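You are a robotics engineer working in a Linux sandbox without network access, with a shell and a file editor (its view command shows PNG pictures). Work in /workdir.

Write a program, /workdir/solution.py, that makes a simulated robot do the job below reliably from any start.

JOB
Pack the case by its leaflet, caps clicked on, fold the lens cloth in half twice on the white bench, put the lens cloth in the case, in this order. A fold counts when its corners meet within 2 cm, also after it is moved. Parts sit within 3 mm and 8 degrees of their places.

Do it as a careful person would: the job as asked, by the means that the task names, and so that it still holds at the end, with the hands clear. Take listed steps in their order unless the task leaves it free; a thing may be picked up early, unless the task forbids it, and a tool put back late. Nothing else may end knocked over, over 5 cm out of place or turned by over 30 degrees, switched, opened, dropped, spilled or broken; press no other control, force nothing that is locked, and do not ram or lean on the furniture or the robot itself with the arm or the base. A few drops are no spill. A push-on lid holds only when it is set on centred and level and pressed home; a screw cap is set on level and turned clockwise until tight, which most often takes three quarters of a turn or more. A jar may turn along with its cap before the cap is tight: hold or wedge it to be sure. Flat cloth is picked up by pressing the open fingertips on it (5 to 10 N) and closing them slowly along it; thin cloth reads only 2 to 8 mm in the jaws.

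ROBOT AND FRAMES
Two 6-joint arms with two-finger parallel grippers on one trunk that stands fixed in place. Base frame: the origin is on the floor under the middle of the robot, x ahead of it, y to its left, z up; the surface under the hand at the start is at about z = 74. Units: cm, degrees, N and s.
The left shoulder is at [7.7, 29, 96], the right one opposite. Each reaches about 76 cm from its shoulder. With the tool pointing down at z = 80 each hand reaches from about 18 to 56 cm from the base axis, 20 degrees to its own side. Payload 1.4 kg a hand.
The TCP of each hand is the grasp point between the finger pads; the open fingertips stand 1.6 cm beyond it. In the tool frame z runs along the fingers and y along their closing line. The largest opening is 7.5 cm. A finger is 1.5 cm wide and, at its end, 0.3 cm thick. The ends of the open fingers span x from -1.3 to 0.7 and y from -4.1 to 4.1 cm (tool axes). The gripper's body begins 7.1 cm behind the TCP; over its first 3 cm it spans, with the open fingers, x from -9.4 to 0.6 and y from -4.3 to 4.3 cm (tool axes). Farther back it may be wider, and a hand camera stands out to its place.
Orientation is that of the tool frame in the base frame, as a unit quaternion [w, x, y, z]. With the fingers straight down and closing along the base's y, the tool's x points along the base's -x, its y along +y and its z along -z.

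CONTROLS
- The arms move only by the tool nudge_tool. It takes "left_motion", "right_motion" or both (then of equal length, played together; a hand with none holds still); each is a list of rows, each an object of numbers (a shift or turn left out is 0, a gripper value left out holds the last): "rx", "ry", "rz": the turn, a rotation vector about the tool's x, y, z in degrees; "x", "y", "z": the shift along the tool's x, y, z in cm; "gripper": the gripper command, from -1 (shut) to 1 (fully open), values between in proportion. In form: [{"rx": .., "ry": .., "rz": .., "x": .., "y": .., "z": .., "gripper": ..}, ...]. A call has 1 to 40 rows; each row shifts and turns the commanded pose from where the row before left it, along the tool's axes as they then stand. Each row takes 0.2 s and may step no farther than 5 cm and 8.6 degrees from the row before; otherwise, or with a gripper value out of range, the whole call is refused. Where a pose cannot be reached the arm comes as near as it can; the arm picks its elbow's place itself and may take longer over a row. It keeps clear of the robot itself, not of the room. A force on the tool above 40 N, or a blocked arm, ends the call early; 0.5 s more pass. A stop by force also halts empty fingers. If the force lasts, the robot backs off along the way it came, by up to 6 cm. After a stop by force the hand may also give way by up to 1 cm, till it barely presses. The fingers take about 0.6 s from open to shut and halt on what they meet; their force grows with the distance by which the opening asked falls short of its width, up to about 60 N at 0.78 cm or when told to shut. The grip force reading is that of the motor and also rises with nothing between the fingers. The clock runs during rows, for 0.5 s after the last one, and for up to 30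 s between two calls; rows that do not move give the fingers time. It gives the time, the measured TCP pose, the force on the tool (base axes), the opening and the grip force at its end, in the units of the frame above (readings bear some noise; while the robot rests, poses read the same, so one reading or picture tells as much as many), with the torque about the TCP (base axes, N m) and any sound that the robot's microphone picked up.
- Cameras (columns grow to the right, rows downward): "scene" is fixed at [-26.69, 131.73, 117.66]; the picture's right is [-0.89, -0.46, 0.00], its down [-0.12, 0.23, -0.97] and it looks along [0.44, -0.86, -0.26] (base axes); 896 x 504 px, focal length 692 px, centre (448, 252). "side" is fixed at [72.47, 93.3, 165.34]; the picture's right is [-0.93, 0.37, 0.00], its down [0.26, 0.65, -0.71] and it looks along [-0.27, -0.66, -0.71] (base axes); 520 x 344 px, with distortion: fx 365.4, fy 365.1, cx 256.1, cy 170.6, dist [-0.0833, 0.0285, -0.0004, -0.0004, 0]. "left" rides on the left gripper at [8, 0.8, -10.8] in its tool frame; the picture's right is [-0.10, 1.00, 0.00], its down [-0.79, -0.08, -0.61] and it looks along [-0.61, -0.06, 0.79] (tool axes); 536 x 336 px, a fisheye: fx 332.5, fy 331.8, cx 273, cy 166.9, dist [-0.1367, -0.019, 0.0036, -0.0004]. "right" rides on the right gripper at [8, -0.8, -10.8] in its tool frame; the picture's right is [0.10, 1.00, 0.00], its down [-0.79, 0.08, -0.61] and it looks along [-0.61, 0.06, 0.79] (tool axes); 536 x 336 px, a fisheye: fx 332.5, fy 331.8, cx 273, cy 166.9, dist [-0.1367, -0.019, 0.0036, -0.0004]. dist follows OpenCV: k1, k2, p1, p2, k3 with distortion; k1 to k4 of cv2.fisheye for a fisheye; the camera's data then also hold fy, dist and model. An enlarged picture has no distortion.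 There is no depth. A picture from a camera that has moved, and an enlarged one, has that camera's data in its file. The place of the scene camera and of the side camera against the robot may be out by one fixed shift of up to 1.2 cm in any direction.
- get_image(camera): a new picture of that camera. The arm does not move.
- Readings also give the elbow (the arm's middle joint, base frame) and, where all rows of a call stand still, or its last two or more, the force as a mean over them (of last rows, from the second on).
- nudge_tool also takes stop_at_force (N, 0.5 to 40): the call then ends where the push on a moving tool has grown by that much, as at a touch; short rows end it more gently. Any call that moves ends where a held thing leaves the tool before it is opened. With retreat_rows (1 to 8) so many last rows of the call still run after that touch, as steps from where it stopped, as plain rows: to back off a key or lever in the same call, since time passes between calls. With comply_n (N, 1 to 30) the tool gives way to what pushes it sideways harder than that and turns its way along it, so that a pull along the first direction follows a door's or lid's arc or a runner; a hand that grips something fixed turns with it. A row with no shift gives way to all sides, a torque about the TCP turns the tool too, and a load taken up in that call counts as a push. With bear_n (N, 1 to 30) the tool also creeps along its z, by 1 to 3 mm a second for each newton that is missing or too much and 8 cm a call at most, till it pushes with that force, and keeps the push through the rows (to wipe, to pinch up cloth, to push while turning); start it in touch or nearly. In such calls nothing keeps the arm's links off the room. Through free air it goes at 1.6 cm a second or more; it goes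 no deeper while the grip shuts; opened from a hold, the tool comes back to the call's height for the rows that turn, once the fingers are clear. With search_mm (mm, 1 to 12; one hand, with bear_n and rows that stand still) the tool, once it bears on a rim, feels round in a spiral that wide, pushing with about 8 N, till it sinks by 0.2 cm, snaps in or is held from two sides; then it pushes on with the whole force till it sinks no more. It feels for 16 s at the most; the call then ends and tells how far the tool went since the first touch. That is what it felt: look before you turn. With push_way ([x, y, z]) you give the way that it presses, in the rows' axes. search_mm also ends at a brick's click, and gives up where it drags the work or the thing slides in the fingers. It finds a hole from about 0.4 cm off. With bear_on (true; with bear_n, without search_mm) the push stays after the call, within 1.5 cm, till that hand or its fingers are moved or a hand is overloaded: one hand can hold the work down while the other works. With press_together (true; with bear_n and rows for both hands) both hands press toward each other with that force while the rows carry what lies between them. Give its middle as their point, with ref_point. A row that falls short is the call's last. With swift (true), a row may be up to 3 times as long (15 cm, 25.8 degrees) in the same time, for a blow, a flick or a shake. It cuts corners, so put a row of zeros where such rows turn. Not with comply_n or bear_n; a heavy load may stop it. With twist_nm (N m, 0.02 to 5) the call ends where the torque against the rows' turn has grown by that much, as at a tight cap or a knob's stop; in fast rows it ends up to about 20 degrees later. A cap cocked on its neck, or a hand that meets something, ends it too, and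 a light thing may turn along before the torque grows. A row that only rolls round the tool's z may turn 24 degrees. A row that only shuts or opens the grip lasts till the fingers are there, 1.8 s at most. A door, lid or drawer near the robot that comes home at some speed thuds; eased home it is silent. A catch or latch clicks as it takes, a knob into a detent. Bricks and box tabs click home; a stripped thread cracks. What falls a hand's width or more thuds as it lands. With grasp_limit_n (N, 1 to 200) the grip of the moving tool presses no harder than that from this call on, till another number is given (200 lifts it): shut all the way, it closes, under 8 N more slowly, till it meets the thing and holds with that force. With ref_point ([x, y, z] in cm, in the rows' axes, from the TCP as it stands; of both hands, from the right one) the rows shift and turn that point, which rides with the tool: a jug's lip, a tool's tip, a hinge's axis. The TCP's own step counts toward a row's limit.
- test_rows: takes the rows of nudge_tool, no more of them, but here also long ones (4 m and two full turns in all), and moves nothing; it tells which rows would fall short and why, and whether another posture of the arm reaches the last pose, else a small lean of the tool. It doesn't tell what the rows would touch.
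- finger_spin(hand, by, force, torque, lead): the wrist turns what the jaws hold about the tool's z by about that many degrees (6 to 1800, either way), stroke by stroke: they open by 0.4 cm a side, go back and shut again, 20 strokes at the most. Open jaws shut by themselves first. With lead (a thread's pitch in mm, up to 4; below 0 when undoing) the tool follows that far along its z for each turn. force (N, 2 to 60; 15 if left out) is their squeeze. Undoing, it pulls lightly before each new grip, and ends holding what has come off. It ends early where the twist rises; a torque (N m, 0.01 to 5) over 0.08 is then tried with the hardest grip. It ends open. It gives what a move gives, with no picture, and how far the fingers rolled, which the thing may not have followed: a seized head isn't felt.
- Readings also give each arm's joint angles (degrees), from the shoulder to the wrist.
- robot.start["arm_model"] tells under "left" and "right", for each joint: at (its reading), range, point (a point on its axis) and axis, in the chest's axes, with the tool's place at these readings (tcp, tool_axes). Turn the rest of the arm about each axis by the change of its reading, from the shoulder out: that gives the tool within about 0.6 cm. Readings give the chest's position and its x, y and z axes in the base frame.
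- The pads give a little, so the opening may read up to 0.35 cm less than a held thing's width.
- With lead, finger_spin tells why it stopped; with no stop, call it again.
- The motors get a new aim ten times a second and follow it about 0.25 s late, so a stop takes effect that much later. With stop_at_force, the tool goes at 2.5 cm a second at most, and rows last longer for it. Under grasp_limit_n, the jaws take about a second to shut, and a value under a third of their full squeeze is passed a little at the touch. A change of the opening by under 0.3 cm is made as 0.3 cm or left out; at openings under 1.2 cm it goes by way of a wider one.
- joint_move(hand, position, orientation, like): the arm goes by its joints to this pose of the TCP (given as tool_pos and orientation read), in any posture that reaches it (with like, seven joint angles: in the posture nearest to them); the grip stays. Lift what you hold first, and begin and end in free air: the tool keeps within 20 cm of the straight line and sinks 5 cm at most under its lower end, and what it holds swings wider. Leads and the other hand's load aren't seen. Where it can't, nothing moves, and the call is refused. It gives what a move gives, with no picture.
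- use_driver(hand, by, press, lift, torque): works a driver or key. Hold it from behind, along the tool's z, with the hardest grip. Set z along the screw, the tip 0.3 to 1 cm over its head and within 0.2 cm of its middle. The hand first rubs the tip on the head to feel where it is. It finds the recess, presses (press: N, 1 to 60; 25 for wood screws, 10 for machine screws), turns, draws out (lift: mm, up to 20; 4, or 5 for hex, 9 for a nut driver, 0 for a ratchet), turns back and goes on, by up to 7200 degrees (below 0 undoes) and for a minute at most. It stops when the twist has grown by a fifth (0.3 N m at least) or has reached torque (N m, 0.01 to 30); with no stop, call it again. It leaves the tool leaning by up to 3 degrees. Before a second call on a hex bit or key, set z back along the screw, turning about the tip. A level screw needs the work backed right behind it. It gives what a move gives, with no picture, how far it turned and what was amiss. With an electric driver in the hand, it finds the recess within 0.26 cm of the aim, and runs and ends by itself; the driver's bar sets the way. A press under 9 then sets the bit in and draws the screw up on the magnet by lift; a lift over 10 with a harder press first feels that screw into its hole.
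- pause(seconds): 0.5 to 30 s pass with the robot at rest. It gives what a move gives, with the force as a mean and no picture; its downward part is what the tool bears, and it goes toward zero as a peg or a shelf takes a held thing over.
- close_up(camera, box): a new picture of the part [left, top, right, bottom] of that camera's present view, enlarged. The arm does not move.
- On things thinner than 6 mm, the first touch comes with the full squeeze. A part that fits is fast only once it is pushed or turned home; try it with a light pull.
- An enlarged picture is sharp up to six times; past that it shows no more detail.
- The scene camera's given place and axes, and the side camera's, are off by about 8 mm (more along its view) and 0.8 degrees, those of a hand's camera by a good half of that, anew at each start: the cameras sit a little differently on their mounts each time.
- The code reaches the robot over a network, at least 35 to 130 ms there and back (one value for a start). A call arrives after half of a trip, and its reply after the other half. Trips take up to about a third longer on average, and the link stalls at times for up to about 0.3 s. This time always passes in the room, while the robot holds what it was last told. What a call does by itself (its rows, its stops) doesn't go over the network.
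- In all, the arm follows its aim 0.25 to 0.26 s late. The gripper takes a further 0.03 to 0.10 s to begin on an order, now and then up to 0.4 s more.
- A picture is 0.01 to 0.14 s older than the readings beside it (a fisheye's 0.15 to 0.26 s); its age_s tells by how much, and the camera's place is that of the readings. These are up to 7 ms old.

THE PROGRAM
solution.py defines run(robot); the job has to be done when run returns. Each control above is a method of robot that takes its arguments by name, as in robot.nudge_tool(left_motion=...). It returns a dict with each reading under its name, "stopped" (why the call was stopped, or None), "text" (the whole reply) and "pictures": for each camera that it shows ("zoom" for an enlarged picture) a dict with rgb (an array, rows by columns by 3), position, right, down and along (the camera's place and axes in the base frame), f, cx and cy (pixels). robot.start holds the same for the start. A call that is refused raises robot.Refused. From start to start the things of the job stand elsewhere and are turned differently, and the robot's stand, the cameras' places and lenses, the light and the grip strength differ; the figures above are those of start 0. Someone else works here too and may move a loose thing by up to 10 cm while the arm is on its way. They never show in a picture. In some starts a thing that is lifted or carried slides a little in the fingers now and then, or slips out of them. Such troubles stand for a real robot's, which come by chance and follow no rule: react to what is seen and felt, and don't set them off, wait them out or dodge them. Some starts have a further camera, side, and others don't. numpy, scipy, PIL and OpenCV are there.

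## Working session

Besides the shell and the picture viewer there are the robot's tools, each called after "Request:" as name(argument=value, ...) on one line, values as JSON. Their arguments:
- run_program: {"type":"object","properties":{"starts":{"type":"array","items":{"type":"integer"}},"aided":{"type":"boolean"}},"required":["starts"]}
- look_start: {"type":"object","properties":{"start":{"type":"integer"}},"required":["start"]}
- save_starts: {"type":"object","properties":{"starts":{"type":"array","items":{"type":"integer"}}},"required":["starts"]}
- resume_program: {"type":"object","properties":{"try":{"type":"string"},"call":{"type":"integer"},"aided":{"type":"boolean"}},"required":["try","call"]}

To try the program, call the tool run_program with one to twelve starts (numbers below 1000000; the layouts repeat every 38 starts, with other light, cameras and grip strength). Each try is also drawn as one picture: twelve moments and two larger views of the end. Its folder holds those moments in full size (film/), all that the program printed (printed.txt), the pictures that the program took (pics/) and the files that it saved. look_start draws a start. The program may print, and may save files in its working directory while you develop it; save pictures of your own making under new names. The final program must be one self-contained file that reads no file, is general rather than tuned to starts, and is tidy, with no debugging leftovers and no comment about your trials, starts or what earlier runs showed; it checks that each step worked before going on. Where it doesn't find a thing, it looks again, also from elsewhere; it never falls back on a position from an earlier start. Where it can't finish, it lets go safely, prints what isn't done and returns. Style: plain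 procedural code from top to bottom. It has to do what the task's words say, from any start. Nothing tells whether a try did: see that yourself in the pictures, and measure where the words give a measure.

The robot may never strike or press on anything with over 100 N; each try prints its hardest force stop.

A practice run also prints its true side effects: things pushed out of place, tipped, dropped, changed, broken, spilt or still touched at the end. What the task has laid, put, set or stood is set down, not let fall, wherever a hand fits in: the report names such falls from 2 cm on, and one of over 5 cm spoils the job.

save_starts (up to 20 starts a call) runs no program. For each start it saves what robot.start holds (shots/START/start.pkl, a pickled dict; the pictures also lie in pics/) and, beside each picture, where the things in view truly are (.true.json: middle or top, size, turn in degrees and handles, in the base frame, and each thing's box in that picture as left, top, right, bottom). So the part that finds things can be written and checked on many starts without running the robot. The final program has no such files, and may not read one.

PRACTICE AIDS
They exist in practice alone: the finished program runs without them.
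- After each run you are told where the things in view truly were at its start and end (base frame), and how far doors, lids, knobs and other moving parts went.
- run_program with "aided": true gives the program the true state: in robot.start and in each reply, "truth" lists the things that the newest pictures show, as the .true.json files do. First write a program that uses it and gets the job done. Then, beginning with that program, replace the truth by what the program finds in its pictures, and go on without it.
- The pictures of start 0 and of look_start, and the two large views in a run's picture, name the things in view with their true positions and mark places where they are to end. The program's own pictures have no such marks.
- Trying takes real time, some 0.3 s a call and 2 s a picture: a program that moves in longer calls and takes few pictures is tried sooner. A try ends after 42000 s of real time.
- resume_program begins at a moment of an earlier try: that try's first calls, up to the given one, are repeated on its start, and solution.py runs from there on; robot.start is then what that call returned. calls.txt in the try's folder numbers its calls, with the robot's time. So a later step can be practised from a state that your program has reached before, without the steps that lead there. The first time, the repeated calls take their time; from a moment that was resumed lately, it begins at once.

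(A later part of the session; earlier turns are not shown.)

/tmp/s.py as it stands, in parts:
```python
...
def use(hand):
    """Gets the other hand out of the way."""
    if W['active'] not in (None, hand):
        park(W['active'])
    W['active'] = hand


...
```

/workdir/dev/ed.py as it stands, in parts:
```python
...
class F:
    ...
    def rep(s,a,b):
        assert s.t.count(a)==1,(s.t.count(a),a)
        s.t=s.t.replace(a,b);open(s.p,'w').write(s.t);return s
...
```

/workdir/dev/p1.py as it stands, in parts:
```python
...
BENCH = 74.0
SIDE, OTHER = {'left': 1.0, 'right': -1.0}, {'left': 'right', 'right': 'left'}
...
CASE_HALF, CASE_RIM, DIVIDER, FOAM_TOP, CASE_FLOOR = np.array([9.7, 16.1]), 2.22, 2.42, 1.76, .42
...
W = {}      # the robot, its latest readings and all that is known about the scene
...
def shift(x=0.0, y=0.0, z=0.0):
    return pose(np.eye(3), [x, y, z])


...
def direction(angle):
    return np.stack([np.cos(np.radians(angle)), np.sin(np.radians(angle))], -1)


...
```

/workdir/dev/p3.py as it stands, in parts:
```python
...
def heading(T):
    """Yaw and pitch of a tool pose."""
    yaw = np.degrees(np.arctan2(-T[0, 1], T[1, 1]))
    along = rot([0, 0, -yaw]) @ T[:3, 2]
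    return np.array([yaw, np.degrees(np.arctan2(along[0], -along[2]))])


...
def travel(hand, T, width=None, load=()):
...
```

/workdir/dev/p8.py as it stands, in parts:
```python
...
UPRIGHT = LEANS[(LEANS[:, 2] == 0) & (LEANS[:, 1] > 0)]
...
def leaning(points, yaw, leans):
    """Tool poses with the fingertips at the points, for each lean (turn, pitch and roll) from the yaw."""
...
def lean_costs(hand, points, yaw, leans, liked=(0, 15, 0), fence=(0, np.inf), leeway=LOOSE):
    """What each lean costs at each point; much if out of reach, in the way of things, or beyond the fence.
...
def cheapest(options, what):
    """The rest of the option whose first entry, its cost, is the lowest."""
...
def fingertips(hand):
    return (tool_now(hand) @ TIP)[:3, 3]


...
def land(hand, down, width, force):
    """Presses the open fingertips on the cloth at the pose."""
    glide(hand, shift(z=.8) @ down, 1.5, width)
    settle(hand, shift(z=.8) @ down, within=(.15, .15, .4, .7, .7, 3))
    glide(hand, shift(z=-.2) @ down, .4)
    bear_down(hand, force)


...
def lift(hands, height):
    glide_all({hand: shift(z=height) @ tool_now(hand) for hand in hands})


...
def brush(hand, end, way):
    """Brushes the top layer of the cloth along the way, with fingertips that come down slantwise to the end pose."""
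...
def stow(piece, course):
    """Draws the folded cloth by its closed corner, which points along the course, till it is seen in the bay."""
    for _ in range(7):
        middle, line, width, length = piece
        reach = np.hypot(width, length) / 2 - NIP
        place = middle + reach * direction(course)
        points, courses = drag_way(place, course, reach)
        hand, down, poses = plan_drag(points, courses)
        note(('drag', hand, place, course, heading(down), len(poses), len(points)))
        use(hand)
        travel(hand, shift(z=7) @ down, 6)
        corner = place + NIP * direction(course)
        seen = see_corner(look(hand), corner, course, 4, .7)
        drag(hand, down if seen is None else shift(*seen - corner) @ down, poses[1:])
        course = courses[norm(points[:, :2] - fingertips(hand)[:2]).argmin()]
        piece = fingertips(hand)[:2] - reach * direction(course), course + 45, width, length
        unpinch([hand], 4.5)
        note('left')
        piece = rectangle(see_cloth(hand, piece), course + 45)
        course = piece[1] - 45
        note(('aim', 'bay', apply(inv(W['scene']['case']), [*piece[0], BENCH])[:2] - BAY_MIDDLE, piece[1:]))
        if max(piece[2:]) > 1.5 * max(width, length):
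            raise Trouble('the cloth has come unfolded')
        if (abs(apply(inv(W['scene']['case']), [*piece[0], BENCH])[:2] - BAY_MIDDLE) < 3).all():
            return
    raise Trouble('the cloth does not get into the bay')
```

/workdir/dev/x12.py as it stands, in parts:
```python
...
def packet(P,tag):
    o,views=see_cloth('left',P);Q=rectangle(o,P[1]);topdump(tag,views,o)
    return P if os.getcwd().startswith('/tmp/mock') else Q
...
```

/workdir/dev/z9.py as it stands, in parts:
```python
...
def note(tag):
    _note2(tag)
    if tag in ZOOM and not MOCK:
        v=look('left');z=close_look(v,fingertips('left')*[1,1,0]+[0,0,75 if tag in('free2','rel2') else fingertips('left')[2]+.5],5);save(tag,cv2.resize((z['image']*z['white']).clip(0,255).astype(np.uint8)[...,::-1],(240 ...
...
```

```bash
cd /workdir/dev; cat p3.py; cat p7.py; cat p9.py; cat b.sh z2.py z9.py z4.py v.py
```

```text
# ---------------------------------------------------------------- moving the arms

SLACK = np.array([.15, .9, .3, .45, .45, .4])       # degrees by which each joint trails its command
STIFFNESS = np.array([1.4, 1.4, 1.4, .175, .175, .175])     # N m per degree


def call(tool_name, **arguments):
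    try:
        W['reply'] = getattr(W['robot'], tool_name)(**arguments)
    except W['robot'].Refused as refusal:
        raise Trouble('the robot refused a move: %s' % refusal)
    W['heard'] += ' '.join(line for line in W['reply']['text'].split('\n') if line.startswith('heard'))
    return W['reply']


def path_to(A, B, step=3.0, turn=6.0, least=1):
    """Poses along the straight way from A to B, without A."""
    v = between(A, B)
    n = max(least, int(np.ceil(max(norm(v[:3]) / step, norm(v[3:]) / turn))))
    return [A @ twist(v * k / n) for k in range(1, n + 1)]


def paths_to(starts, ends, step=3.0, turn=6.0):
    """Straight ways for each hand in ends, all with the same number of poses."""
    n = max(len(path_to(starts[hand], T, step, turn)) for hand, T in ends.items())
    return {hand: path_to(starts[hand], T, step, turn, n) for hand, T in ends.items()}


def send(angles, widths=None, **how):
    """Commands each hand through its list of joint angles; tells whether all rows ran."""
    poses, grips = {hand: [W['command'][hand]] for hand in angles}, []
    for i, row in enumerate(zip(*angles.values())):
        ways = paths_to({hand: way[-1] for hand, way in poses.items()},
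                        {hand: forward(hand, q) for hand, q in zip(angles, row)}, 4.9, 8.4)
        for hand, way in ways.items():
            poses[hand] += way
        grips += [{} if widths is None else {'gripper': float(min(2 * widths[i] / FULL_OPEN - 1, 1))}] * len(way)
    for i in range(0, len(grips), 40):
        rows = {hand + '_motion': [dict(zip(('x', 'y', 'z', 'rx', 'ry', 'rz'), map(float, between(A, B))), **grip)
                                   for A, B, grip in zip(way[i:], way[i + 1:], grips[i:i + 40])]
                for hand, way in poses.items()}
        reply = call('nudge_tool', **rows, **how, grasp_limit_n=max(W['squeeze'][hand] for hand in angles))
        for hand, way in poses.items():
            W['command'][hand] = way[:i + 41][-1]
            if read_joints(hand)[2] < 16:       # an elbow that is past straight doesn't come back by itself
                anchor(hand, W['command'][hand])
            elif reply['stopped'] or how or 'out of reach' in reply['text'] or hand in W['adrift']:
                anchor(hand, read_pose(hand))
        if reply['stopped']:
            for hand in SIDE.keys() - poses:        # a stop also cancels the command of a hand at rest
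                anchor(hand, W['command'][hand])
            return False
    return True


def learn_sag(hand, before):
    """Updates the middle of each joint's dead band from a move in free air that began at these angles."""
    q, sag = read_joints(hand), W['sag'][hand]
    lag = joints_for(hand, W['command'][hand]) - q
    found = np.where(abs(q - before) > .12, lag - SLACK * np.sign(q - before), np.clip(sag, lag - SLACK, lag + SLACK))
    W['sag'][hand] = np.clip(sag + .3 * (found - sag), -1.5, 1.5)


def within_limits(q):
    """The nearest joint angles that are safe; an arm that is too short still points the same way."""
    bend = np.clip(27 - q[2], 0, 13)
    return np.clip(q - [0, bend / 2, 0, bend / 2, 0, 0], LIMITS[:, 0] + [1, 1, 25, 1, 1, 1], LIMITS[:, 1] - 1)


def motor_angles(hand, T):
    """What the joints read when the tool really is at the pose, or as near to it as they go."""
    q = real = within_limits(joints_for(hand, T))
    for _ in range(4):
        q = within_limits(real - joint_error(hand, steering(hand, q)))
    return q


def anchor(hand, command):
    """Commands a pose by the joints, after which the commanded pose is known exactly; if refused, it is adrift."""
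    W['command'][hand] = command
    W['adrift'].add(hand)
    with contextlib.suppress(Trouble):
        call('joint_move', hand=hand, position=command[:3, 3].tolist(), like=np.insert(joints_for(hand, command), 2, 0).tolist(),
             orientation=np.roll(Rotation.from_matrix(command[:3, :3]).as_quat(), 1).tolist())
        W['adrift'].remove(hand)


def follow(ways, width=None, **how):
    """Runs each hand along its list of poses, each joint's command leading by its dead band."""
    angles = {}
    for hand, poses in ways.items():
        q = np.array([read_joints(hand)] + [motor_angles(hand, T) for T in poses])
        angles[hand] = q[1:] + W['sag'][hand] + SLACK * np.tanh(np.diff(q, axis=0) / .05)
    return send(angles, None if width is None else np.broadcast_to(width, len(poses)), **how)


def glide(hand, T, step=3.0, width=None):
    return follow({hand: path_to(tool_now(hand), T, step, 2.5 * step)}, width)


def set_fingers(hand, widths):
    """Runs the fingers through the widths while the arm's command stays."""
    return send({hand: [joints_for(hand, W['command'][hand])] * len(widths)}, widths)


def miss_of(hand, goal, grip):
    """Shift and turn (base axes) still needed to bring the frame grip, which rides on the tool, to the goal."""
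    now = tool_now(hand) @ grip
    v = between(now, goal)
    return np.r_[now[:3, :3] @ v[:3], now[:3, :3] @ v[3:]]


def settle(hand, goal, grip=np.eye(4), within=(.1, .1, .2, 1.5, 1.5, 3), tries=8):
    """Brings the frame grip to the goal although the joints stick and slip, by moving few of them at a time."""
    extra = np.zeros(6)
    for _ in range(tries):
        miss = miss_of(hand, goal, grip) / within
        if max(norm(miss[:2]), *abs(miss[2:])) < 1:
            return True
        q = read_joints(hand)
        now = tool_now(hand)
        J = jacobian(hand, joints_for(hand, now), shift(*(now @ grip)[:3, 3])) / np.array(within)[:, None]
        options = []
        for subset in range(1, 64):
            moving = np.array([subset >> i & 1 for i in range(6)], bool)
            K = J * moving
            step = np.linalg.solve(K.T @ K + .05 * np.eye(6), K.T @ miss)
            step = np.sign(step) * np.maximum(abs(step), np.minimum(SLACK, .3))
            options.append((((miss - K @ step) ** 2).sum() + ((K * np.minimum(SLACK, .3) / 2) ** 2).sum(), step))
        step = min(options, key=lambda option: option[0])[1]
        if not send({hand: [q + step + W['sag'][hand] + np.sign(step) * (SLACK + extra)]}):
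            return False
        learn_sag(hand, q)
        stuck = (step != 0) & ((read_joints(hand) - q) * np.sign(step) < .12)
        extra = np.where(stuck, np.minimum(extra + .1, .6), 0)
    return False


# ---------------------------------------------------------------- keeping clear

def hand_points(width):
    """Points on the outside of the fingers, the palm, the wrist and the camera, in the tool frame."""
    points = []
    for z in (1.6, 1, .3, -.5, -1.5, -2.8, -4.2, -5.6, -7.1):
        front, thick = -.9 + .98 * (z - 1.6), .35 + .22 * (1.6 - z)
        points += [(x, s * (width / 2 + y), z) for x in np.linspace(front, .7, 2 + int((.7 - front) / 1.3))
                   for y in (0, thick) for s in (1, -1)]
    points += [(x, y, z) for x in np.linspace(-9.4, .7, 6) for y in np.linspace(-4.5, 4.5, 7) for z in (-7.1, -10.1)]
    points += [(-4.4 + r * np.cos(t), r * np.sin(t), z) for r, z in ((3.2, -13), (4.5, -16), (4.5, -20), (4.5, -24))
               for t in np.arange(12) * np.pi / 6]
    points += [(x, y, z) for x in (2.5, 4.5, 6.5, 8.3, 10.2) for y in (-2.3, -.8, .8, 2.3) for z in (-10.2, -13)]
    return np.array(points)


@functools.lru_cache()
def few_hand_points(width):
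    points = hand_points(width)
    return points[np.union1d(ConvexHull(points).vertices, range(0, len(points), 3))]


def part_points(name):
    return np.vstack([ring_points(0, 0, z, r, 1)[:, :3] for z, r in SHAPE[name] if r > 0])


def obstacles(points, skip=()):
    """For each of the blocks and discs that the scene is made of: how far beside it the points lie, and its top."""
    def beside(xy, middle, half):
        return np.maximum(abs(xy[..., 0] - middle[0]) - half[0], abs(xy[..., 1] - middle[1]) - half[1])

    yield beside(points, (0, 0), (17, 45)), 86.5                        # the robot's own beam and shoulders
    yield np.hypot(points[..., 0] - 6.5, abs(points[..., 1]) - 30) - 5.5, 140.0
    for name, T in W['scene'].items():
        if name == 'case':
            local = apply(inv(T), points)
            edge = beside(local, (0, 0), CASE_HALF)
            yield edge, BENCH + FOAM_TOP
            yield abs(edge + .18) - .18, BENCH + CASE_RIM
            yield beside(local, (0, 3.08), (CASE_HALF[0], .18)), BENCH + DIVIDER
            for front, top in ((13, 4), (14.5, 8), (16, 13), (18, 28)):     # the leaflet leans back behind the case
                yield beside(local, (front + 20, 3), (20, 28)), BENCH + top
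        elif name not in skip:
            outline = np.vstack([SHAPE[name], (SHAPE[name][1:] + SHAPE[name][:-1]) / 2])
            if T[2, 2] > .95:
                distance = norm(points[..., :2] - T[:2, 3])
                for z, r in outline:
                    if ((outline >= (z, r)).all(1)).sum() == 1:
                        yield distance - r, T[2, 3] + z
            else:
                for z, r in outline:
                    middle = apply(T, [0, 0, z])
                    yield norm(points[..., :2] - middle[:2]) - r, middle[2] + r * norm(T[:2, 2])


def floor_under(points, margin, skip=()):
    """The height of the highest thing within the margin of each point, seen from above."""
    height = np.full(points.shape[:-1], BENCH)
    for distance, top in obstacles(points, skip):
        height[(distance < margin) & (height < top)] = top
    return height


def floor_map(margin, skip=()):
    return floor_under(grid_points(*[np.arange(-100, 100, .4)] * 2), margin, skip).reshape(500, 500)


def on_map(heights, points):
    return heights[tuple(np.clip(points[..., i] * 2.5 + 250.5, 0, 499).astype(int) for i in (0, 1))]


def crowding(clouds, skip=()):
    """For each cloud of points a cost that grows as it nears things; about 1 where it all but touches one."""
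    cost = np.exp((BENCH - clouds[..., 2].min(-1)) / .3)
    for distance, top in obstacles(clouds, skip):
        cost += np.exp(np.minimum(-np.maximum(distance, clouds[..., 2] - top).min(-1) / .3, 9))
    return cost


def placed_points(poses, points):
    return np.einsum('nij,kj->nki', poses[:, :3, :3], points) + poses[:, None, :3, 3]


def heading(T):
    """Yaw and pitch of a tool pose."""
    yaw = np.degrees(np.arctan2(-T[0, 1], T[1, 1]))
    along = rot([0, 0, -yaw]) @ T[:3, 2]
    return np.array([yaw, np.degrees(np.arctan2(along[0], -along[2]))])


def route(hand, A, B, width, load=()):
    """Poses from A to B along the lowest and shortest curve that clears everything, or None.

    load is a held thing's name and points on it, in the tool frame.
    """
    points = np.vstack([hand_points(width), *load[1:]])
    qa, qb = joints_for(hand, A), joints_for(hand, B)
    t = np.linspace(0, 1, 20 + int(max(norm(B[:2, 3] - A[:2, 3]), norm(qb - qa) / 4)))[:, None]
    poses = np.array([forward(hand, q) for q in qa + t * (qb - qa)])
    cloud = placed_points(poses, points) - poses[:, None, :3, 3]
    pulls = np.array([(0, 0)] + [(r * np.cos(a), r * np.sin(a)) for r in (10, 24) for a in np.arange(8) * np.pi / 4])
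    ways = (A[:2, 3] + t * t * (3 - 2 * t) * (B[:2, 3] - A[:2, 3]) + 3 * t * (1 - t) ** 2 * pulls[:, None, None]
            + 3 * t * t * (1 - t) * pulls[:, None]).reshape(-1, len(t), 2)
    run = np.cumsum(norm(np.diff(ways, axis=1, prepend=ways[:, :1])), 1)
    swept = ways[:, :, None] + cloud[..., :2]
    poses, options = np.tile(poses, (len(ways), 1, 1, 1)), []
    for margin, penalty in ((2.2, 0), (1.5, 2), (.9, 6), (.4, 12)):
        need = (on_map(floor_map(margin, load[:1]), swept) + margin - cloud[..., 2]).max(-1)
        need = np.maximum(need, min(A[2, 3], B[2, 3]))
        need[:, [0, -1]] = np.maximum(need[:, [0, -1]], [A[2, 3], B[2, 3]])
        heights = (need[:, None] - np.maximum(abs(run[..., None] - run[:, None]) - 1.2, 0)).max(-1)
        poses[..., :3, 3] = np.dstack([ways, heights])
        room = joint_room(hand, poses).min(1)
        cost = (penalty + .12 * run[:, -1] + heights.max(1) / 2 + heights.mean(1) / 2 + np.maximum(4 - room, 0) / 2
                + np.where(room > min(0, *joint_room(hand, np.array([A, B]))) - 4, 0, np.inf))
        options.append((cost.min(), poses[cost.argmin()].copy()))
        if cost.min() < heights.min() + 12:
            break
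    cost, poses = min(options, key=lambda option: option[0])
    if np.isinf(cost):
        return None
    poses = np.array([A] + path_to(A, poses[0], .5) + list(poses) + path_to(poses[-1], B, .5))
    rows = np.cumsum(np.maximum(norm(np.diff(poses[:, :3, 3], axis=0)) / (2 if load else 3),
                                abs(np.diff(joints_for(hand, poses), axis=0)).max(1) / 7))
    return list(poses[1:][np.diff(np.floor(rows), prepend=0) > 0]) + [B]


def travel(hand, T, width=None, load=()):
    for _ in range(2):
        poses = route(hand, tool_now(hand), T, max(opening(hand), width or 0), load)
        if poses is None:
            break
        if not follow({hand: poses}, width):
            raise Trouble('the %s hand met something on its way' % hand)
        if norm((read_pose(hand) - forward(hand, motor_angles(hand, T)))[:3, 3]) < 5:
            return
        glide(hand, shift(4, 0, 3) @ tool_now(hand), 1)     # away from the robot's body, near which the arm halts
    raise Trouble('there is no free way for the %s hand' % hand)


def back_off():
    """Lifts the empty hands that are low, after something has gone amiss."""
    for hand in SIDE:
        W['squeeze'][hand] = 200
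        if tool_now(hand)[2, 3] < BENCH + 12:
            set_fingers(hand, [max(opening(hand), 4)] * 2)
            glide(hand, shift(z=6) @ tool_now(hand), 1)


def park(hand):
    """Takes the hand out of the way, to where its camera overlooks the case."""
    place = np.array([26, 44 * SIDE[hand], 103])
    target = apply(W['scene'].get('case', shift(55, -20)), [-3, 6, 0])
    travel(hand, tool(place, bearing(target - place), 25), FULL_OPEN)


def park_both():
    park('left')
    park('right')
    W['active'] = None


# ---------------------------------------------------------------- seeing the cloth

CELL = .25
MAP_X, MAP_Y = np.arange(10, 95, CELL), np.arange(-55, 75, CELL)


def top_view(views, z=BENCH + .15):
    """The bench seen from above, put together from the views, and where any of them shows it."""
    places = grid_points(MAP_X, MAP_Y, z)
    total, sight = np.zeros((len(places), 3)), np.zeros(len(places))
    for view in views:
        pixels, eye = project(view, places), view['camera'][:3, 3] - places
        weight = usable(view, pixels) * (30 * eye[:, 2] / norm(eye) ** 2) ** 6
        total += sample(view['image'], pixels) * weight[:, None]
        sight += weight
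    return (total / (sight[:, None] + 1e-12)).reshape(len(MAP_X), len(MAP_Y), 3), sight.reshape(len(MAP_X), -1) > .003


def yellowness(colours):
    """1 for the cloth and 0 for the bench, in light and in shade."""
    red, green, blue = np.moveaxis(colours, -1, 0)
    return np.clip((1 - blue / (green + 1e-3)) / .55, 0, 1) * (green > .7 * red) * (red > .95 * green) * (red > .25)


def find_front(views):
    """The x at which the bench begins."""
    image, seen = top_view(views, BENCH)
    pale = (image.min(2) > .55) & (image.min(2) > .8 * image.max(2)) | (yellowness(image) > .5)
    span = abs(MAP_Y - W['scene']['case'][1, 3] - 10) < 40
    off = ((seen & ~pale)[:, span].sum(1) >= .7 * seen[:, span].sum(1))
    nearest = min(T[0, 3] for T in W['scene'].values())
    return MAP_X[off & (MAP_X < nearest)].max(initial=17) + 1


def cloth_outline(views):
    """Points around the largest yellow patch, and those of them beyond which nothing is seen."""
    image, seen = top_view(views)
    yellow = (seen & (yellowness(image) > .5)).astype(np.uint8)
    contours = cv2.findContours(cv2.morphologyEx(yellow, cv2.MORPH_OPEN, np.ones((3, 3))), cv2.RETR_EXTERNAL,
                                cv2.CHAIN_APPROX_NONE)[0]
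    contour = max(contours, key=cv2.contourArea, default=None)
    if contour is None or cv2.contourArea(contour) * CELL ** 2 < 35:
        return np.zeros((0, 2)), np.zeros((0, 2))
    columns, rows = contour[:, 0].T
    outline = np.c_[MAP_X[rows], MAP_Y[columns]]
    return outline, outline[cv2.erode(seen.astype(np.uint8), np.ones((5, 5)))[rows, columns] == 0]


def rectangle(outline, line=90):
    """The smallest rectangle around the points: middle, the axis nearest to the line, width along it, and length."""
    (x, y), sizes, angle = cv2.minAreaRect(outline.astype(np.float32))
    k = round((line - angle) / 90)
    return np.array([x, y]), angle + 90 * k, sizes[k % 2] - .5, sizes[1 - k % 2] - .5


def spots(piece, ahead, across):
    """Points of a rectangle, by shares of its half length and half width."""
    middle, line, width, length = piece
    return (middle + np.multiply.outer(ahead, direction(line - 90)) * length / 2
            + np.multiply.outer(across, direction(line)) * width / 2)


def see_cloth(hand, piece):
    """Looks at the cloth, which is thought to be this rectangle, till all of its outline is seen."""
    views, need = [], np.ones(8)
    targets = spots(piece, [-1, -1, -1, 0, 1, 1, 1, 0], [-1, 0, 1, 1, 1, 0, -1, -1])
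    for attempt in range(8):
        hand, T, worth = best_view([hand] if attempt < 4 else SIDE, np.c_[targets, np.full(len(need), BENCH)], need)
        use(hand)
        travel(hand, T, FULL_OPEN)
        views.append(look(hand))
        outline, unsure = cloth_outline(views)
        if len(unsure) < .01 * len(outline):
            return outline
        need = need * (1 - .8 * worth)
        if len(unsure):
            unsure = unsure[::1 + len(unsure) // 8]
            targets = np.vstack([targets, unsure + 3 * unit(unsure - outline.mean(0))])
            need = np.r_[need / 3, np.ones(len(unsure))]
    raise Trouble('the cloth is not in plain sight')


def see_edge(view, start, along, inward):
    """How far inward of the stretch from start to start + along the view shows an edge of the cloth, or None."""
    across = np.arange(-3, 3.01, .05)
    places = start + np.linspace(0, 1, 15)[:, None, None] * along + across[:, None] * inward
    pixels = project(view, np.dstack([places, np.full(places.shape[:2], BENCH + .15)]))
    yellow, seen = yellowness(sample(view['image'], pixels)), usable(view, pixels)
    steps = np.where(seen[:, 12:] & seen[:, :-12], yellow[:, 12:] - yellow[:, :-12], 0)
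    found = [np.average(across[6:-6], weights=np.maximum(s - .7 * s.max(), 0)) for s in steps if s.max() > .5]
    return np.median(found) if len(found) > 3 else None


def see_corner(view, place, course, leg=1.5, height=.15):
    """The corner of the cloth that lies near the place and points along the course, or None if it is hidden.

    It is the corner of the right angle that just holds the cloth's tip, over legs of the given length.
    """
    steps = np.arange(-3 - leg, 4, .05)
    places = place + steps[:, None, None] * direction(course - 45) + steps[:, None] * direction(course + 45)
    pixels = project(view, np.dstack([places, np.full(places.shape[:2], BENCH + height)]))
    seen = usable(view, pixels)
    yellow = ((yellowness(sample(view['image'], pixels)) > .5) & seen).astype(np.uint8)
    cells = np.argwhere(cv2.morphologyEx(yellow, cv2.MORPH_OPEN, np.ones((5, 5))))
    if not len(cells):
        return None
    i, j = cells[cells.sum(1) > cells.sum(1).max() - leg / .05].max(0)
    plain = 10 < min(i, j) and max(i, j) < len(steps) - 6 and seen[norm(places - places[i, j]) < .7].all()
    return places[i, j] if plain else None


def cloth_share(view, point, reach):
    """How much of a level patch around the point the view shows to be cloth."""
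    patch = grid_points(*(np.linspace(-reach, reach, 9) + point[:2, None]), point[2])
    return (yellowness(sample(view['image'], project(view, patch))) > .5).mean()




# ---------------------------------------------------------------- the job

def let_cloth_go():
    """Lowers what the hands hold of the cloth, lets go and gets the hands out of the way."""
    holding = [hand for hand in SIDE if opening(hand) < 1.2]
    if holding:
        follow(paths_to({hand: tool_now(hand) for hand in holding},
                        {hand: shift(z=on_map(W['floor'], fingertips(hand)) + 1.5 - fingertips(hand)[2]) @ tool_now(hand)
                         for hand in holding}, 1))
        unpinch(holding, 4)
    back_off()
    park_both()


def fold_cloth():
    """Folds the cloth twice, looking at its outline before and after each step. Gives the packet's rectangle."""
    piece = rectangle(W['cloth']) if len(W['cloth']) else (apply(W['scene']['case'], [-8, 35, 0])[:2], 90, 40, 40)
    piece, slides = rectangle(see_cloth('left', piece)), 0
    side = (piece[2] + piece[3]) / 2
    for _ in range(10):
        try:
            if min(piece[2:]) > .75 * side:
                slides += 1
                if slides > 4 or not bring_near(piece, .8 * slides):
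                    note(('stage', 'FLAT', piece))
                    piece = fold_first(piece)
            elif piece[3] > .75 * side:
                note(('stage', 'STRIP', piece))
                piece = fold_second(piece)
            elif piece[2] < .75 * side:
                note(('stage', 'PACKET', piece))
                return piece
        except Trouble:
            note(('trouble',))
            let_cloth_go()
        piece = rectangle(see_cloth('left', piece), piece[1])
    raise Trouble('the cloth does not get folded')


def run(robot):
    W.update({'robot': robot, 'reply': robot.start, 'heard': '', 'active': None, 'command': {}, 'open view': {},
              'scene': {}, 'lost': {}, 'missed': [], 'clicked': set(), 'adrift': set(),
              'whites': {hand: [] for hand in SIDE}})
    for key, value in (('offset', np.zeros(6)), ('drift', np.zeros(3)), ('mount', np.eye(4)), ('sag', np.zeros(6)),
                       ('squeeze', 200)):
        W[key] = dict.fromkeys(SIDE, value)
    to_do = ['packing the case', 'folding the cloth', 'putting the cloth in the case']
    try:
        views = survey()
        W['front'], W['cloth'] = find_front(views), cloth_outline(views)[0]
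        pack_case()
        to_do.pop(0)
        note(('stage', 'PACKED', None))
        W['floor'] = floor_map(1.5)
        packet = fold_cloth()
        to_do.pop(0)
        stow(packet, packet[1] + 135)
        to_do.pop(0)
        park(W['active'])
    except Trouble as trouble:
        note(('trouble',))
        print('Not done: %s, as %s.' % (', '.join(to_do) or 'parking the hand', trouble))
        with contextlib.suppress(Trouble):
            let_cloth_go() if 'floor' in W else back_off()
#!/bin/bash
cd /workdir/dev; ./mk.sh p1.py p2.py p3.py p4.py p5.py p6.py p7.py p8.py p9.py dbg.py cx.py rx.py y0.py y4.py z1.py "$@"

_run=run
VAR={}
def run(robot):
    globals().update(VAR.get(START,{}))
    if START in VAR: print(VAR[START])
    try: _run(robot)
    except Exception: log(traceback.format_exc());print('CRASH',traceback.format_exc()[-200:])
    log('END',len(CALLS),W['reply']['time_s'],round(time.time()-T0))
    if 'truth' in robot.start and not MOCK: verdict();st('end')
    dump()

FR['pics']=()
_note2=note
def note(tag):
    _note2(tag)
    if tag in ZOOM and not MOCK:
        v=look('left');z=close_look(v,fingertips('left')*[1,1,0]+[0,0,75 if tag in('free2','rel2') else fingertips('left')[2]+.5],5);save(tag,cv2.resize((z['image']*z['white']).clip(0,255).astype(np.uint8)[...,::-1],(240,240),interpolation=cv2.INTER_AREA))
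ZOOM=('lifted2','laid2','free2','rel2')
def starts(k,n=12): return [2204+38*(k+i//3)+(11,4,30)[i%3] for i in range(n)]

def pack_case(): pass
def verdict(): pass
def stow(*a): pass
_run4=run
def run(robot):
    globals().update(VAR.get(START,{}))
    if START in VAR: print(VAR[START])
    try: _run4(robot)
    except Exception: log(traceback.format_exc());print('CRASH',traceback.format_exc()[-200:])
    dump()
VAR={}
def tipstate(tag,way,stays):
    r=tc();c=np.zeros((4,3)) if r is None else np.c_[(r[:,:2]-FR['o'])@np.c_[FR['u'],[-FR['u'][1],FR['u'][0]]],r[:,2]-74]
    log('  ',tag,*['| %.2f %.1f %.1f'%(fingertips(h)@way+opening(h)/2-stays[h],np.degrees(tool_now(h)[2,1]*np.sign(tool_now(h)[:3,1]@way)),opening(h)) for h in SIDE],c[:,0].round(1),c[1:3,2].round(1))
VAR={}
```

```bash
cd /workdir/dev; sed -n 205,262p p8.py; cat z1.py; cat mk.sh fin.py; grep -n "def press" -A25 p6.py
```

```text
    lift(hands, height)


def slide(piece, goal, goal_line):
    """Draws the cloth over the bench under both fingertips, till its middle lies at the goal."""
    middle, line, width, length = piece
    steps = np.linspace(0, 1, 3 + int(max(norm(goal - middle), abs(goal_line - line) / 3) / 1.5))
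    frames = np.array([pose(rot([0, 0, line - 90 + k * (goal_line - line)]), [*(middle + k * (goal - middle)), BENCH])
                       for k in steps])
    options = []
    for x, y, _ in grid_points(np.array([-1, 0, 1]) * (length / 2 - 5), np.array([-1, 0, 1]) * (width / 2 - 5.5)):
        way = apply(frames[-1], [x, y, 0]) - apply(frames[0], [x, y, 0])
        lead = unit(way) @ (apply(frames[0], [x, y, 0]) - frames[0][:3, 3])
        for hand in SIDE:
            for yaw in range(-180, 180, 30):
                for pitch in (5, 20, 35):
                    poses = frames @ tool([x, y, 0], yaw, pitch) @ inv(TIP)
                    room, cloud = joint_room(hand, poses).min(), placed_points(poses, few_hand_points(6))
                    if room > 2 and (on_map(W['floor'], cloud) < cloud[..., 2] + 1).all():
                        options.append((-norm(way) - lead + pitch / 10 + 20 / room, hand, poses))
    hand, poses = cheapest(options, 'slide the cloth into reach')
    use(hand)
    travel(hand, shift(z=2) @ poses[0], 6)
    settle(hand, shift(z=.6) @ poses[0], within=(.5, .5, .4, .6, .6, 5))
    follow({hand: [poses[0]] * 8 + list(poses)}, bear_n=3)
    lag = (poses[-1] @ TIP)[:2, 3] - fingertips(hand)[:2]       # the soft wrist stays behind by about as much each time
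    follow({hand: path_to(tool_now(hand), shift(*unit(lag) * min(norm(lag), 2)) @ poses[-1], least=8)}, bear_n=3)
    note(('aim', 'slide', hand, piece, goal, goal_line, (poses[0] @ TIP)[:2, 3] - middle, lag, (poses[-1] @ TIP)[:2, 3] - fingertips(hand)[:2]))
    glide(hand, shift(z=4) @ tool_now(hand), 1.5)


def flat_costs(middles, line, width, length):
    """For each middle of the flat cloth, the cost of folding it there; it must not hang over the bench's edge."""
    room = middles[..., 0] - abs(direction(line)) @ [width, length] / 2 - W['front']
    return both_cost(middles, line, width - sum(INSET.values()), HOVER) + np.exp(-room / 1.2) / 2


def bring_near(piece, effort):
    """Slides the flat cloth to where both hands reach the ends of its midline, if that is worth the effort."""
    middle, line, width, length = piece
    options = [(flat_costs(*piece)[0] - effort, middle, line)]
    for goal_line in range(70, 111, 10):
        middles = free_places(goal_line, width - 1, length - 1, 1.5)
        gap = middles[:, 1] - abs(direction(goal_line)) @ [length, width] / 2 - W['scene']['case'][1, 3] - CASE_HALF[1]
        cost = flat_costs(middles, goal_line, width, length) + norm(middles - middle) / 40 + np.exp(-gap / 1.5)
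        options += [(c + abs(goal_line - line) / 100, m, goal_line) for c, m in zip(cost, middles)]
    goal, goal_line = cheapest(options, 'reach the cloth with both hands')
    note(('aim', 'near', piece, goal, goal_line, W['front']))
    if goal is not middle:
        slide(piece, goal, goal_line)
    return goal is not middle


# ---------------------------------------------------------------- folding

def pose_to_see(hand, down, places):
    """The pose nearest to a hover over down at which the hand's camera shows most of the ground around the places."""
    view, wrist = W['open view'][hand], shift(-4.4, 0, -24)



FR={};H=['left'];MOCK=os.getcwd().startswith('/tmp/mock');CC=[None]
_call3=call
def call(tool_name,**a):
    r=_call3(tool_name,**a)
    for t in r.get('truth',[]):
        if t['name']=='lens cloth' and 'own_corners' in t: CC[0]=(len(CALLS),np.array(t['own_corners']));CALLS[-1]['corners']=CC[0][1]
    return r
def tc(): return CC[0][1] if CC[0] and CC[0][0]==len(CALLS) else true_cloth() if 'truth' in W['robot'].start and not MOCK else None
def st(tag,pic=False):
    r=tc()
    if r is None: return
    u=FR.get('u',np.array([1.,0]))
    if FR.get('follow'): u=direction(bearing(fingertips(W['active'])[:2]-r[:,:2].mean(0))+135)
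    M=np.c_[u,[-u[1],u[0]]];o=r[2,:2] if FR.get('follow') or 'o' not in FR else FR['o'];c=(r[:,:2]-o)@M;d=norm(r[:,None]-r[None])
    tp=[np.r_[(fingertips(h)[:2]-o)@M,fingertips(h)[2]-74].round(1) for h in (['left'] if not FR.get('follow') else [W['active']])]
    log(f'{tag:7s} u',c[:,0].round(1),'v',c[:,1].round(1),'z',(r[:,2]-74).round(1),'max',d.max().round(1),'w',opening('left'),opening('right'),*tp,len(CALLS))
    if pic: scenepic(tag,r.mean(0)+[-4,-6,2],half=(85,50))
    return r
def gaps(r): return '%.1f/%.1f'%(norm(r[:,None]-r[None]).max(),norm((r[:,None]-r[None])[...,:2]).max())
_note1=note
def note(tag):
    if type(tag)==tuple:
        if tag[0]=='stage':
            log('STAGE',tag[1],'call',len(CALLS),W['reply']['time_s'],round(time.time()-T0),tag[2]);dump()
            if tag[1]=='PACKED' and 'truth' in W['robot'].start and not MOCK: verdict()
            c=tc()
            if tag[1]=='STRIP' and c is not None: c=c[:,:2];FR.update(u=unit(c[0]+c[3]-c[1]-c[2]),o=c[2]);st('strip')
            if tag[1]=='PACKET': FR['follow']=1
        elif tag[0]=='scoop':
            _,t,ends,way=tag;way=np.r_[way,0];r=tc();c=np.zeros((4,3)) if r is None else np.c_[(r[:,:2]-FR['o'])@np.c_[FR['u'],[-FR['u'][1],FR['u'][0]]],r[:,2]-74]
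            log('  ',t,*['| %.1f %.1f %.1f'%((fingertips(h)-(ends[h]@TIP)[:3,3])@way+opening(h)/2,np.degrees(tool_now(h)[2,1]*np.sign(tool_now(h)[:3,1]@way)),opening(h)) for h in SIDE if h in ends],c[:,int(abs(way[1])>.7)].round(1),c[1:3,2].round(1))
        elif tag[0] in('fold','drag','aim','cost') or tag[0]=='pair' and tag[1]>6: log(*tag)
        else: _note1(tag)
    elif tag.endswith('2') or tag in('nipped','left','dragged'):
        r=st(tag,tag in FR.get('pics',('rel2','end2')))
        if tag in('rel2','end2','left') and r is not None: print(tag,gaps(r),end=' ')
    elif tag=='rel':
        c=tc()
        if c is None: return
        U=unit((c[1]+c[2]-c[0]-c[3])[:2]);u,v=c[:,:2]@U,c[:,:2]@direction(bearing(U)-90)
        print('fold 1 gap %.1f %.1f shear %.1f %.1f'%(v[0]-v[3],v[1]-v[2],u[0]-u[3],u[1]-u[2]),end=' ')
T0=time.time()
if MOCK:
    def cloth_share(*a): return 0
    def pack_case(_p=pack_case):
        if os.environ.get('PACK'): return _p()
        for n in ORDER: W['scene'][n]=goal_of(n)
    def slide(piece,goal,goal_line,_s=slide): _s(piece,goal,goal_line);FR['slid']=(goal,goal_line)
    def see_cloth(hand,piece):
        if 'slid' in FR: piece=(*FR.pop('slid'),*piece[2:])
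        if min(piece[2:])>18: piece=(*piece[:2],28.2,28.2)
        return spots((*piece[:2],piece[2]+.5,piece[3]+.5),np.array([-1,-1,1,1]),np.array([-1,1,1,-1]))
#!/bin/bash
cd /workdir/dev; cat "$@" > /workdir/solution.py; python3 -m py_compile /workdir/solution.py
"""builds the final solution.py"""
import re,py_compile
t=''.join(open(f'/workdir/dev/p{i}.py').read().strip('\n')+'\n\n\n' for i in range(1,10)).rstrip('\n')+'\n'
t=''.join(l for l in t.splitlines(True) if not re.search(r'\bnote\(',l))
open('/workdir/solution.py','w').write(t);py_compile.compile('/workdir/solution.py',doraise=True)
print(t.count('\n'),'lines; longest',max(map(len,t.split('\n'))))
156:def press(hand, grip, force):
157-    """Pushes the frame grip straight down with the force."""
158-    start, end = joints_for(hand, W['command'][hand]), read_joints(hand) + leads(hand, grip, np.array([0, 0, -force]))
159-    return send({hand: [start + (end - start) * k for k in (.34, .67, 1, 1)]})
160-
161-
162-def rub(hand, T, force, sideways):
163-    """Presses the held part down at the pose and pushes it round in all directions, so that it finds its way in."""
164-    k = np.arange(14)
165-    round_about = sideways * np.interp(k, [0, 2, 11, 13], [0, 1, 1, 0])[:, None] * direction(45 * k + 180) * [1, 1.4]
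166-    forces = np.c_[(round_about + [.08 * force, 0]) @ T[:2, :2].T, -force * np.interp(k, [0, 2, 11, 13], [.3, 1, 1, .7])]
167-    return send({hand: motor_angles(hand, T @ inv(W['grip'])) + leads(hand, W['grip'], forces)})
168-
169-
170-def lower(hand, goal, entry, lean):
171-    """Lowers the held part step by step, but no farther than it follows. Gives its height over the goal."""
172-    for k, rise in enumerate(np.arange(entry - .3, -.75, -.45)):
173-        glide(hand, shift(z=rise) @ goal @ twist(lean * ([k < 1] * 3 + [k < 2] * 3)) @ inv(W['grip']), .25)
174-        left = -miss_of(hand, goal, W['grip'])[2]
175-        if left > rise + .5 or left < .15:
176-            break
177-    return left
178-
179-
180-def aim(hand, name, place, goal, spot, rise):
181-    """Brings the held part by sight over a spot near its goal. Gives the goal as last seen."""
```

```bash
cd /workdir/dev; cat stg.py sw.py gp.py; python3 stg.py 118 | cut -c1-220; ls /workdir; ls /workdir/runs 2>/dev/null | tail -3
```

```text
"""per-stage corner mismatches: python3 stg.py run [run..]"""
import sys,glob,re,numpy as np
def rows(f):
    out={}
    for l in open(f):
        m=re.match(r'(\w+)\s+u \[(.*?)\] v \[(.*?)\] z \[(.*?)\] max (\S+) w (\S+) (\S+)(?: \[(.*?)\])?',l)
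        if m: out.setdefault(m[1],[]).append([np.array(m[i].split(),float) for i in (2,3,4)]+[float(m[5]),float(m[6]),float(m[7]),np.array((m[8] or '0 0 0').split(),float)])
    return out
def f(*a): return ' '.join(('%+.1f'%x).replace('0.','.') if abs(x)<.95 else '%+.1f'%x for x in a)
if __name__=='__main__':
  for r in sys.argv[1:]:
    for d in sorted(glob.glob('/workdir/runs/%s_*'%r)):
        try: R=rows(d+'/log.txt')
        except Exception: continue
        s=d.split('/')[-1].replace('_start',':')
        for t in ('strip','shut2','way2'):
            if t in R: u,v,z,*o=R[t][-1 if t=='shut2' else 0];s+=' |%s %s'%(t[:2],f(u[0]-u[3],v[0]-v[3]))+(' n %s'%f(v[1]-v[2]) if t=='strip' else ' z %.1f %.1f w %.2f %.2f'%(z[1],z[2],o[1],o[2]) if t=='shut2' else '')
        for t in ('rel2','end2'):
            if t in R:
                u,v,z,m,*o=R[t][0];s+=' |%s 03 %s 12 %s P %s z %.1f %.1f = %.1f'%(t[:3],f(u[0]-u[3],v[0]-v[3]),f(u[1]-u[2],v[1]-v[2]),f((u[1]+u[2]-u[0]-u[3])/2,(v[1]+v[2]-v[0]-v[3])/2),z[1],z[2],m) if t=='rel2' else ' > %.1f'%m
        print(s)
from stg import *
def Q(x): u,v,z=x[:3];return np.array([(u[1]+u[2]-u[0]-u[3])/2,(v[1]+v[2]-v[0]-v[3])/2,u[1]-u[2],v[1]-v[2],u[0]-u[3],v[0]-v[3],z[1]-z[3],z[2]-z[3]])
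out=[]
for r in sys.argv[1:]:
    for d in sorted(glob.glob('/workdir/runs/%s_*'%r)):
        try: R=rows(d+'/log.txt');S=[R['rel2'][-1],R['nipped'][0],R['left'][0],R['nipped'][1],R['left'][1]]
        except Exception: continue
        if S[0][3]<3: out.append(np.diff([Q(x) for x in S],axis=0))
out=np.array(out);np.set_printoptions(precision=2,suppress=True,linewidth=150);print(len(out),'Pu Pv d dv e ev z1 z2')
for t,m,s in zip(('nip1','drag1','nip2','drag2'),out.mean(0),out.std(0)): print(t,m,s)
import sys,re,numpy as np
for l in sys.stdin:
    n=np.array(re.findall(r'-?\d+\.?\d*',l),float)
    if len(n)<13: continue
    c=n[1:13].reshape(4,3);D=c[:,None]-c;d=np.linalg.norm(D,axis=-1);e=np.linalg.norm(D[...,:2],axis=-1)
    print(int(n[0]),'L%d'%(n[0]%38),'max %.2f xy %.2f | adjacent %.2f xy %.2f | from mean %.2f'%(d.max(),e.max(),max(d[i,i-1] for i in range(4)),max(e[i,i-1] for i in range(4)),np.linalg.norm(c-c.mean(0),axis=1).max()))
118:4258 |st +.5 +.5 n +.4 |sh +.4 +.7 z 0.7 0.0 w 0.38 0.22 |wa +.4 +.7 |rel 03 +.7 +.7 12 +.7 +.1 P +1.0 -.4 z 1.0 1.3 = 2.0
118:4266 |st +.6 +.8 n -.2 |sh +.4 +.8 z 0.4 0.1 w 0.36 0.33 |wa +.2 +.9 |rel 03 +.8 +.9 12 +1.1 -.3 P +.2 +.2 z 1.1 1.4 = 1.6
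118:4268 |st +1.6 -2.6 n -.3 |sh +1.5 -2.5 z 1.5 0.1 w 0.21 0.39 |wa +1.6 -2.4 |rel 03 +1.6 -2.5 12 -.3 -.3 P +.5 +1.5 z 0.2 0.8 = 3.0
118:4269 |st +.4 -.5 n -.2 |sh +.4 -.4 z 0.5 0.1 w 0.47 0.38 |wa +.4 -.4 |rel 03 +.6 -.1 12 +.2 -.2 P +1.3 -.1 z 0.9 1.2 = 1.9
118:4270 |st +1.7 -2.9 n +.0 |sh +1.6 -2.5 z 1.6 0.1 w 0.22 0.40 |wa +1.9 -2.3 |rel 03 +1.4 -2.8 12 -.2 -.5 P +.5 +.9 z 0.1 1.0 = 3.1
118:4271 |st +.4 +.4 n -.0 |sh +.4 +.4 z 0.7 0.2 w 0.46 0.44 |wa +.1 +.6 |rel 03 +.4 +.6 12 +.7 -.3 P +.2 -.1 z 0.9 1.3 = 1.3
118:4273 |st +.3 +.5 n -.1 |sh +.1 +.6 z 0.2 0.0 w 0.37 0.41 |wa +.2 +.6 |rel 03 +.8 +.8 12 +1.0 -.5 P +.8 -.4 z 1.1 1.5 = 2.0
118:4275 |st +.0 +.6 n -.4 |sh -.1 +.7 z 0.7 1.3 w 0.20 0.24 |wa +.2 +.9 |rel 03 +.6 +.8 12 +.9 +.1 P -.1 +.0 z 1.5 0.6 = 1.6
118:4276 |st +.3 +.6 n -.2 |sh +.1 +.8 z 0.1 0.0 w 0.42 0.45 |wa +.0 +.8 |rel 03 +.4 +.9 12 +1.0 -.9 P +.3 -.1 z 1.1 1.3 = 1.5
118:4279 |st +.7 -.2 n -.2 |sh +.7 -.2 z 1.9 0.3 w 0.88 0.26 |wa +.1 +1.2 |rel 03 +.3 +1.3 12 +8.4 +8.7 P -4.1 -3.8 z 0.9 0.3 = 12.2
118:4280 |st +.2 +.2 n -.2 |sh +.1 +.3 z 0.2 0.1 w 0.46 0.41 |wa +.1 +.3 |rel 03 +.5 +.4 12 +.6 -.3 P +.6 -.6 z 1.1 1.3 = 1.6
118:4285 |st +.3 +.6 n +.2 |sh -.6 +1.8 z 1.3 0.1 w 0.24 0.42 |wa -.6 +1.7 |rel 03 -.2 +1.9 12 +1.2 -1.2 P +.5 -.1 z 0.1 0.9 = 2.0
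__pycache__
dev
pics
runs
shots
solution.py
start0
summ.txt
v
118_start4279
118_start4280
118_start4285
```

```bash
cd /workdir/dev; cp p8.py p8_v19.py; cat >> p8.py <<'EOF'


def smooth_in_bay(piece):
    """Brushes the loose corners together again, which the way over the rim draws apart."""
    axes = direction(piece[1] + np.array([90, 180]))
    points = np.c_[piece[0] + [(-3.5, 3.7), (1.5, 3.7)] @ axes, np.full(2, BENCH + CASE_FLOOR)]
    options = []
    for hand in SIDE:
        for yaw in range(-180, 180, 45):
            cost = lean_costs(hand, points + [0, 0, 2], yaw, UPRIGHT).mean(0)
            options.append((cost.min() + (hand != W['active']), hand, leaning(points[1], yaw, UPRIGHT[cost.argmin()])[0]))
    hand, down = cheapest(options, 'smooth the cloth in the bay')
    note(('aim', 'bay brush', hand, heading(down)))
    use(hand)
    travel(hand, shift(z=7) @ down, 1.2)
    land(hand, down, 1.2, 4)
    note('baylanded2')
    end = shift(z=fingertips(hand)[2] - points[1, 2]) @ down
    lift([hand], 3)
    brush(hand, end, 5 * axes[0])
    lift([hand], 4)
    note('end2')
EOF
python3 - <<'EOF'
from ed import F
f=F('p8.py');f.rep("""BAY_MIDDLE) < 3).all():
            return
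""","""BAY_MIDDLE) < 3).all():
            return piece
""")
f=F('p9.py');f.rep("        stow(packet, packet[1] + 135)\n","        smooth_in_bay(stow(packet, packet[1] + 135))\n")
EOF
cat ed.py; grep -n "CASE_FLOOR" p*.py | head -3; grep -n "return piece" p8.py; grep -n smooth_in p9.py; echo "def smooth_in_bay(*a): pass" >> z4.py; ./b.sh z2.py z9.py v.py; (timeout 550 python3 mock.py 11 | tail -12) 
```

```text
import sys
class F:
    def __init__(s,p): s.p='/workdir/dev/'+p;s.t=open(s.p).read()
    def rep(s,a,b):
        assert s.t.count(a)==1,(s.t.count(a),a)
        s.t=s.t.replace(a,b);open(s.p,'w').write(s.t);return s
    def fn(s,name,new):
        a=s.t.index('def %s('%name);b=s.t.find('\n\n\n',a);b=len(s.t) if b<0 else b
        s.t=s.t[:a]+new.strip('\n')+(s.t[b:] or '\n');open(s.p,'w').write(s.t)
    def add(s,new): s.t=s.t.rstrip('\n')+'\n\n\n'+new.strip('\n')+'\n\n\n';open(s.p,'w').write(s.t)
p1.py:47:CASE_HALF, CASE_RIM, DIVIDER, FOAM_TOP, CASE_FLOOR = np.array([9.7, 16.1]), 2.22, 2.42, 1.76, .42
p2.py:88:                                for z in (CASE_RIM, DIVIDER, FOAM_TOP, CASE_FLOOR))
p2.py:96:        level[inside] = CASE_FLOOR
561:            return piece
59:        smooth_in_bay(stow(packet, packet[1] + 135))
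MOCK 11 done 144 calls 346 s sim 83 s real
```

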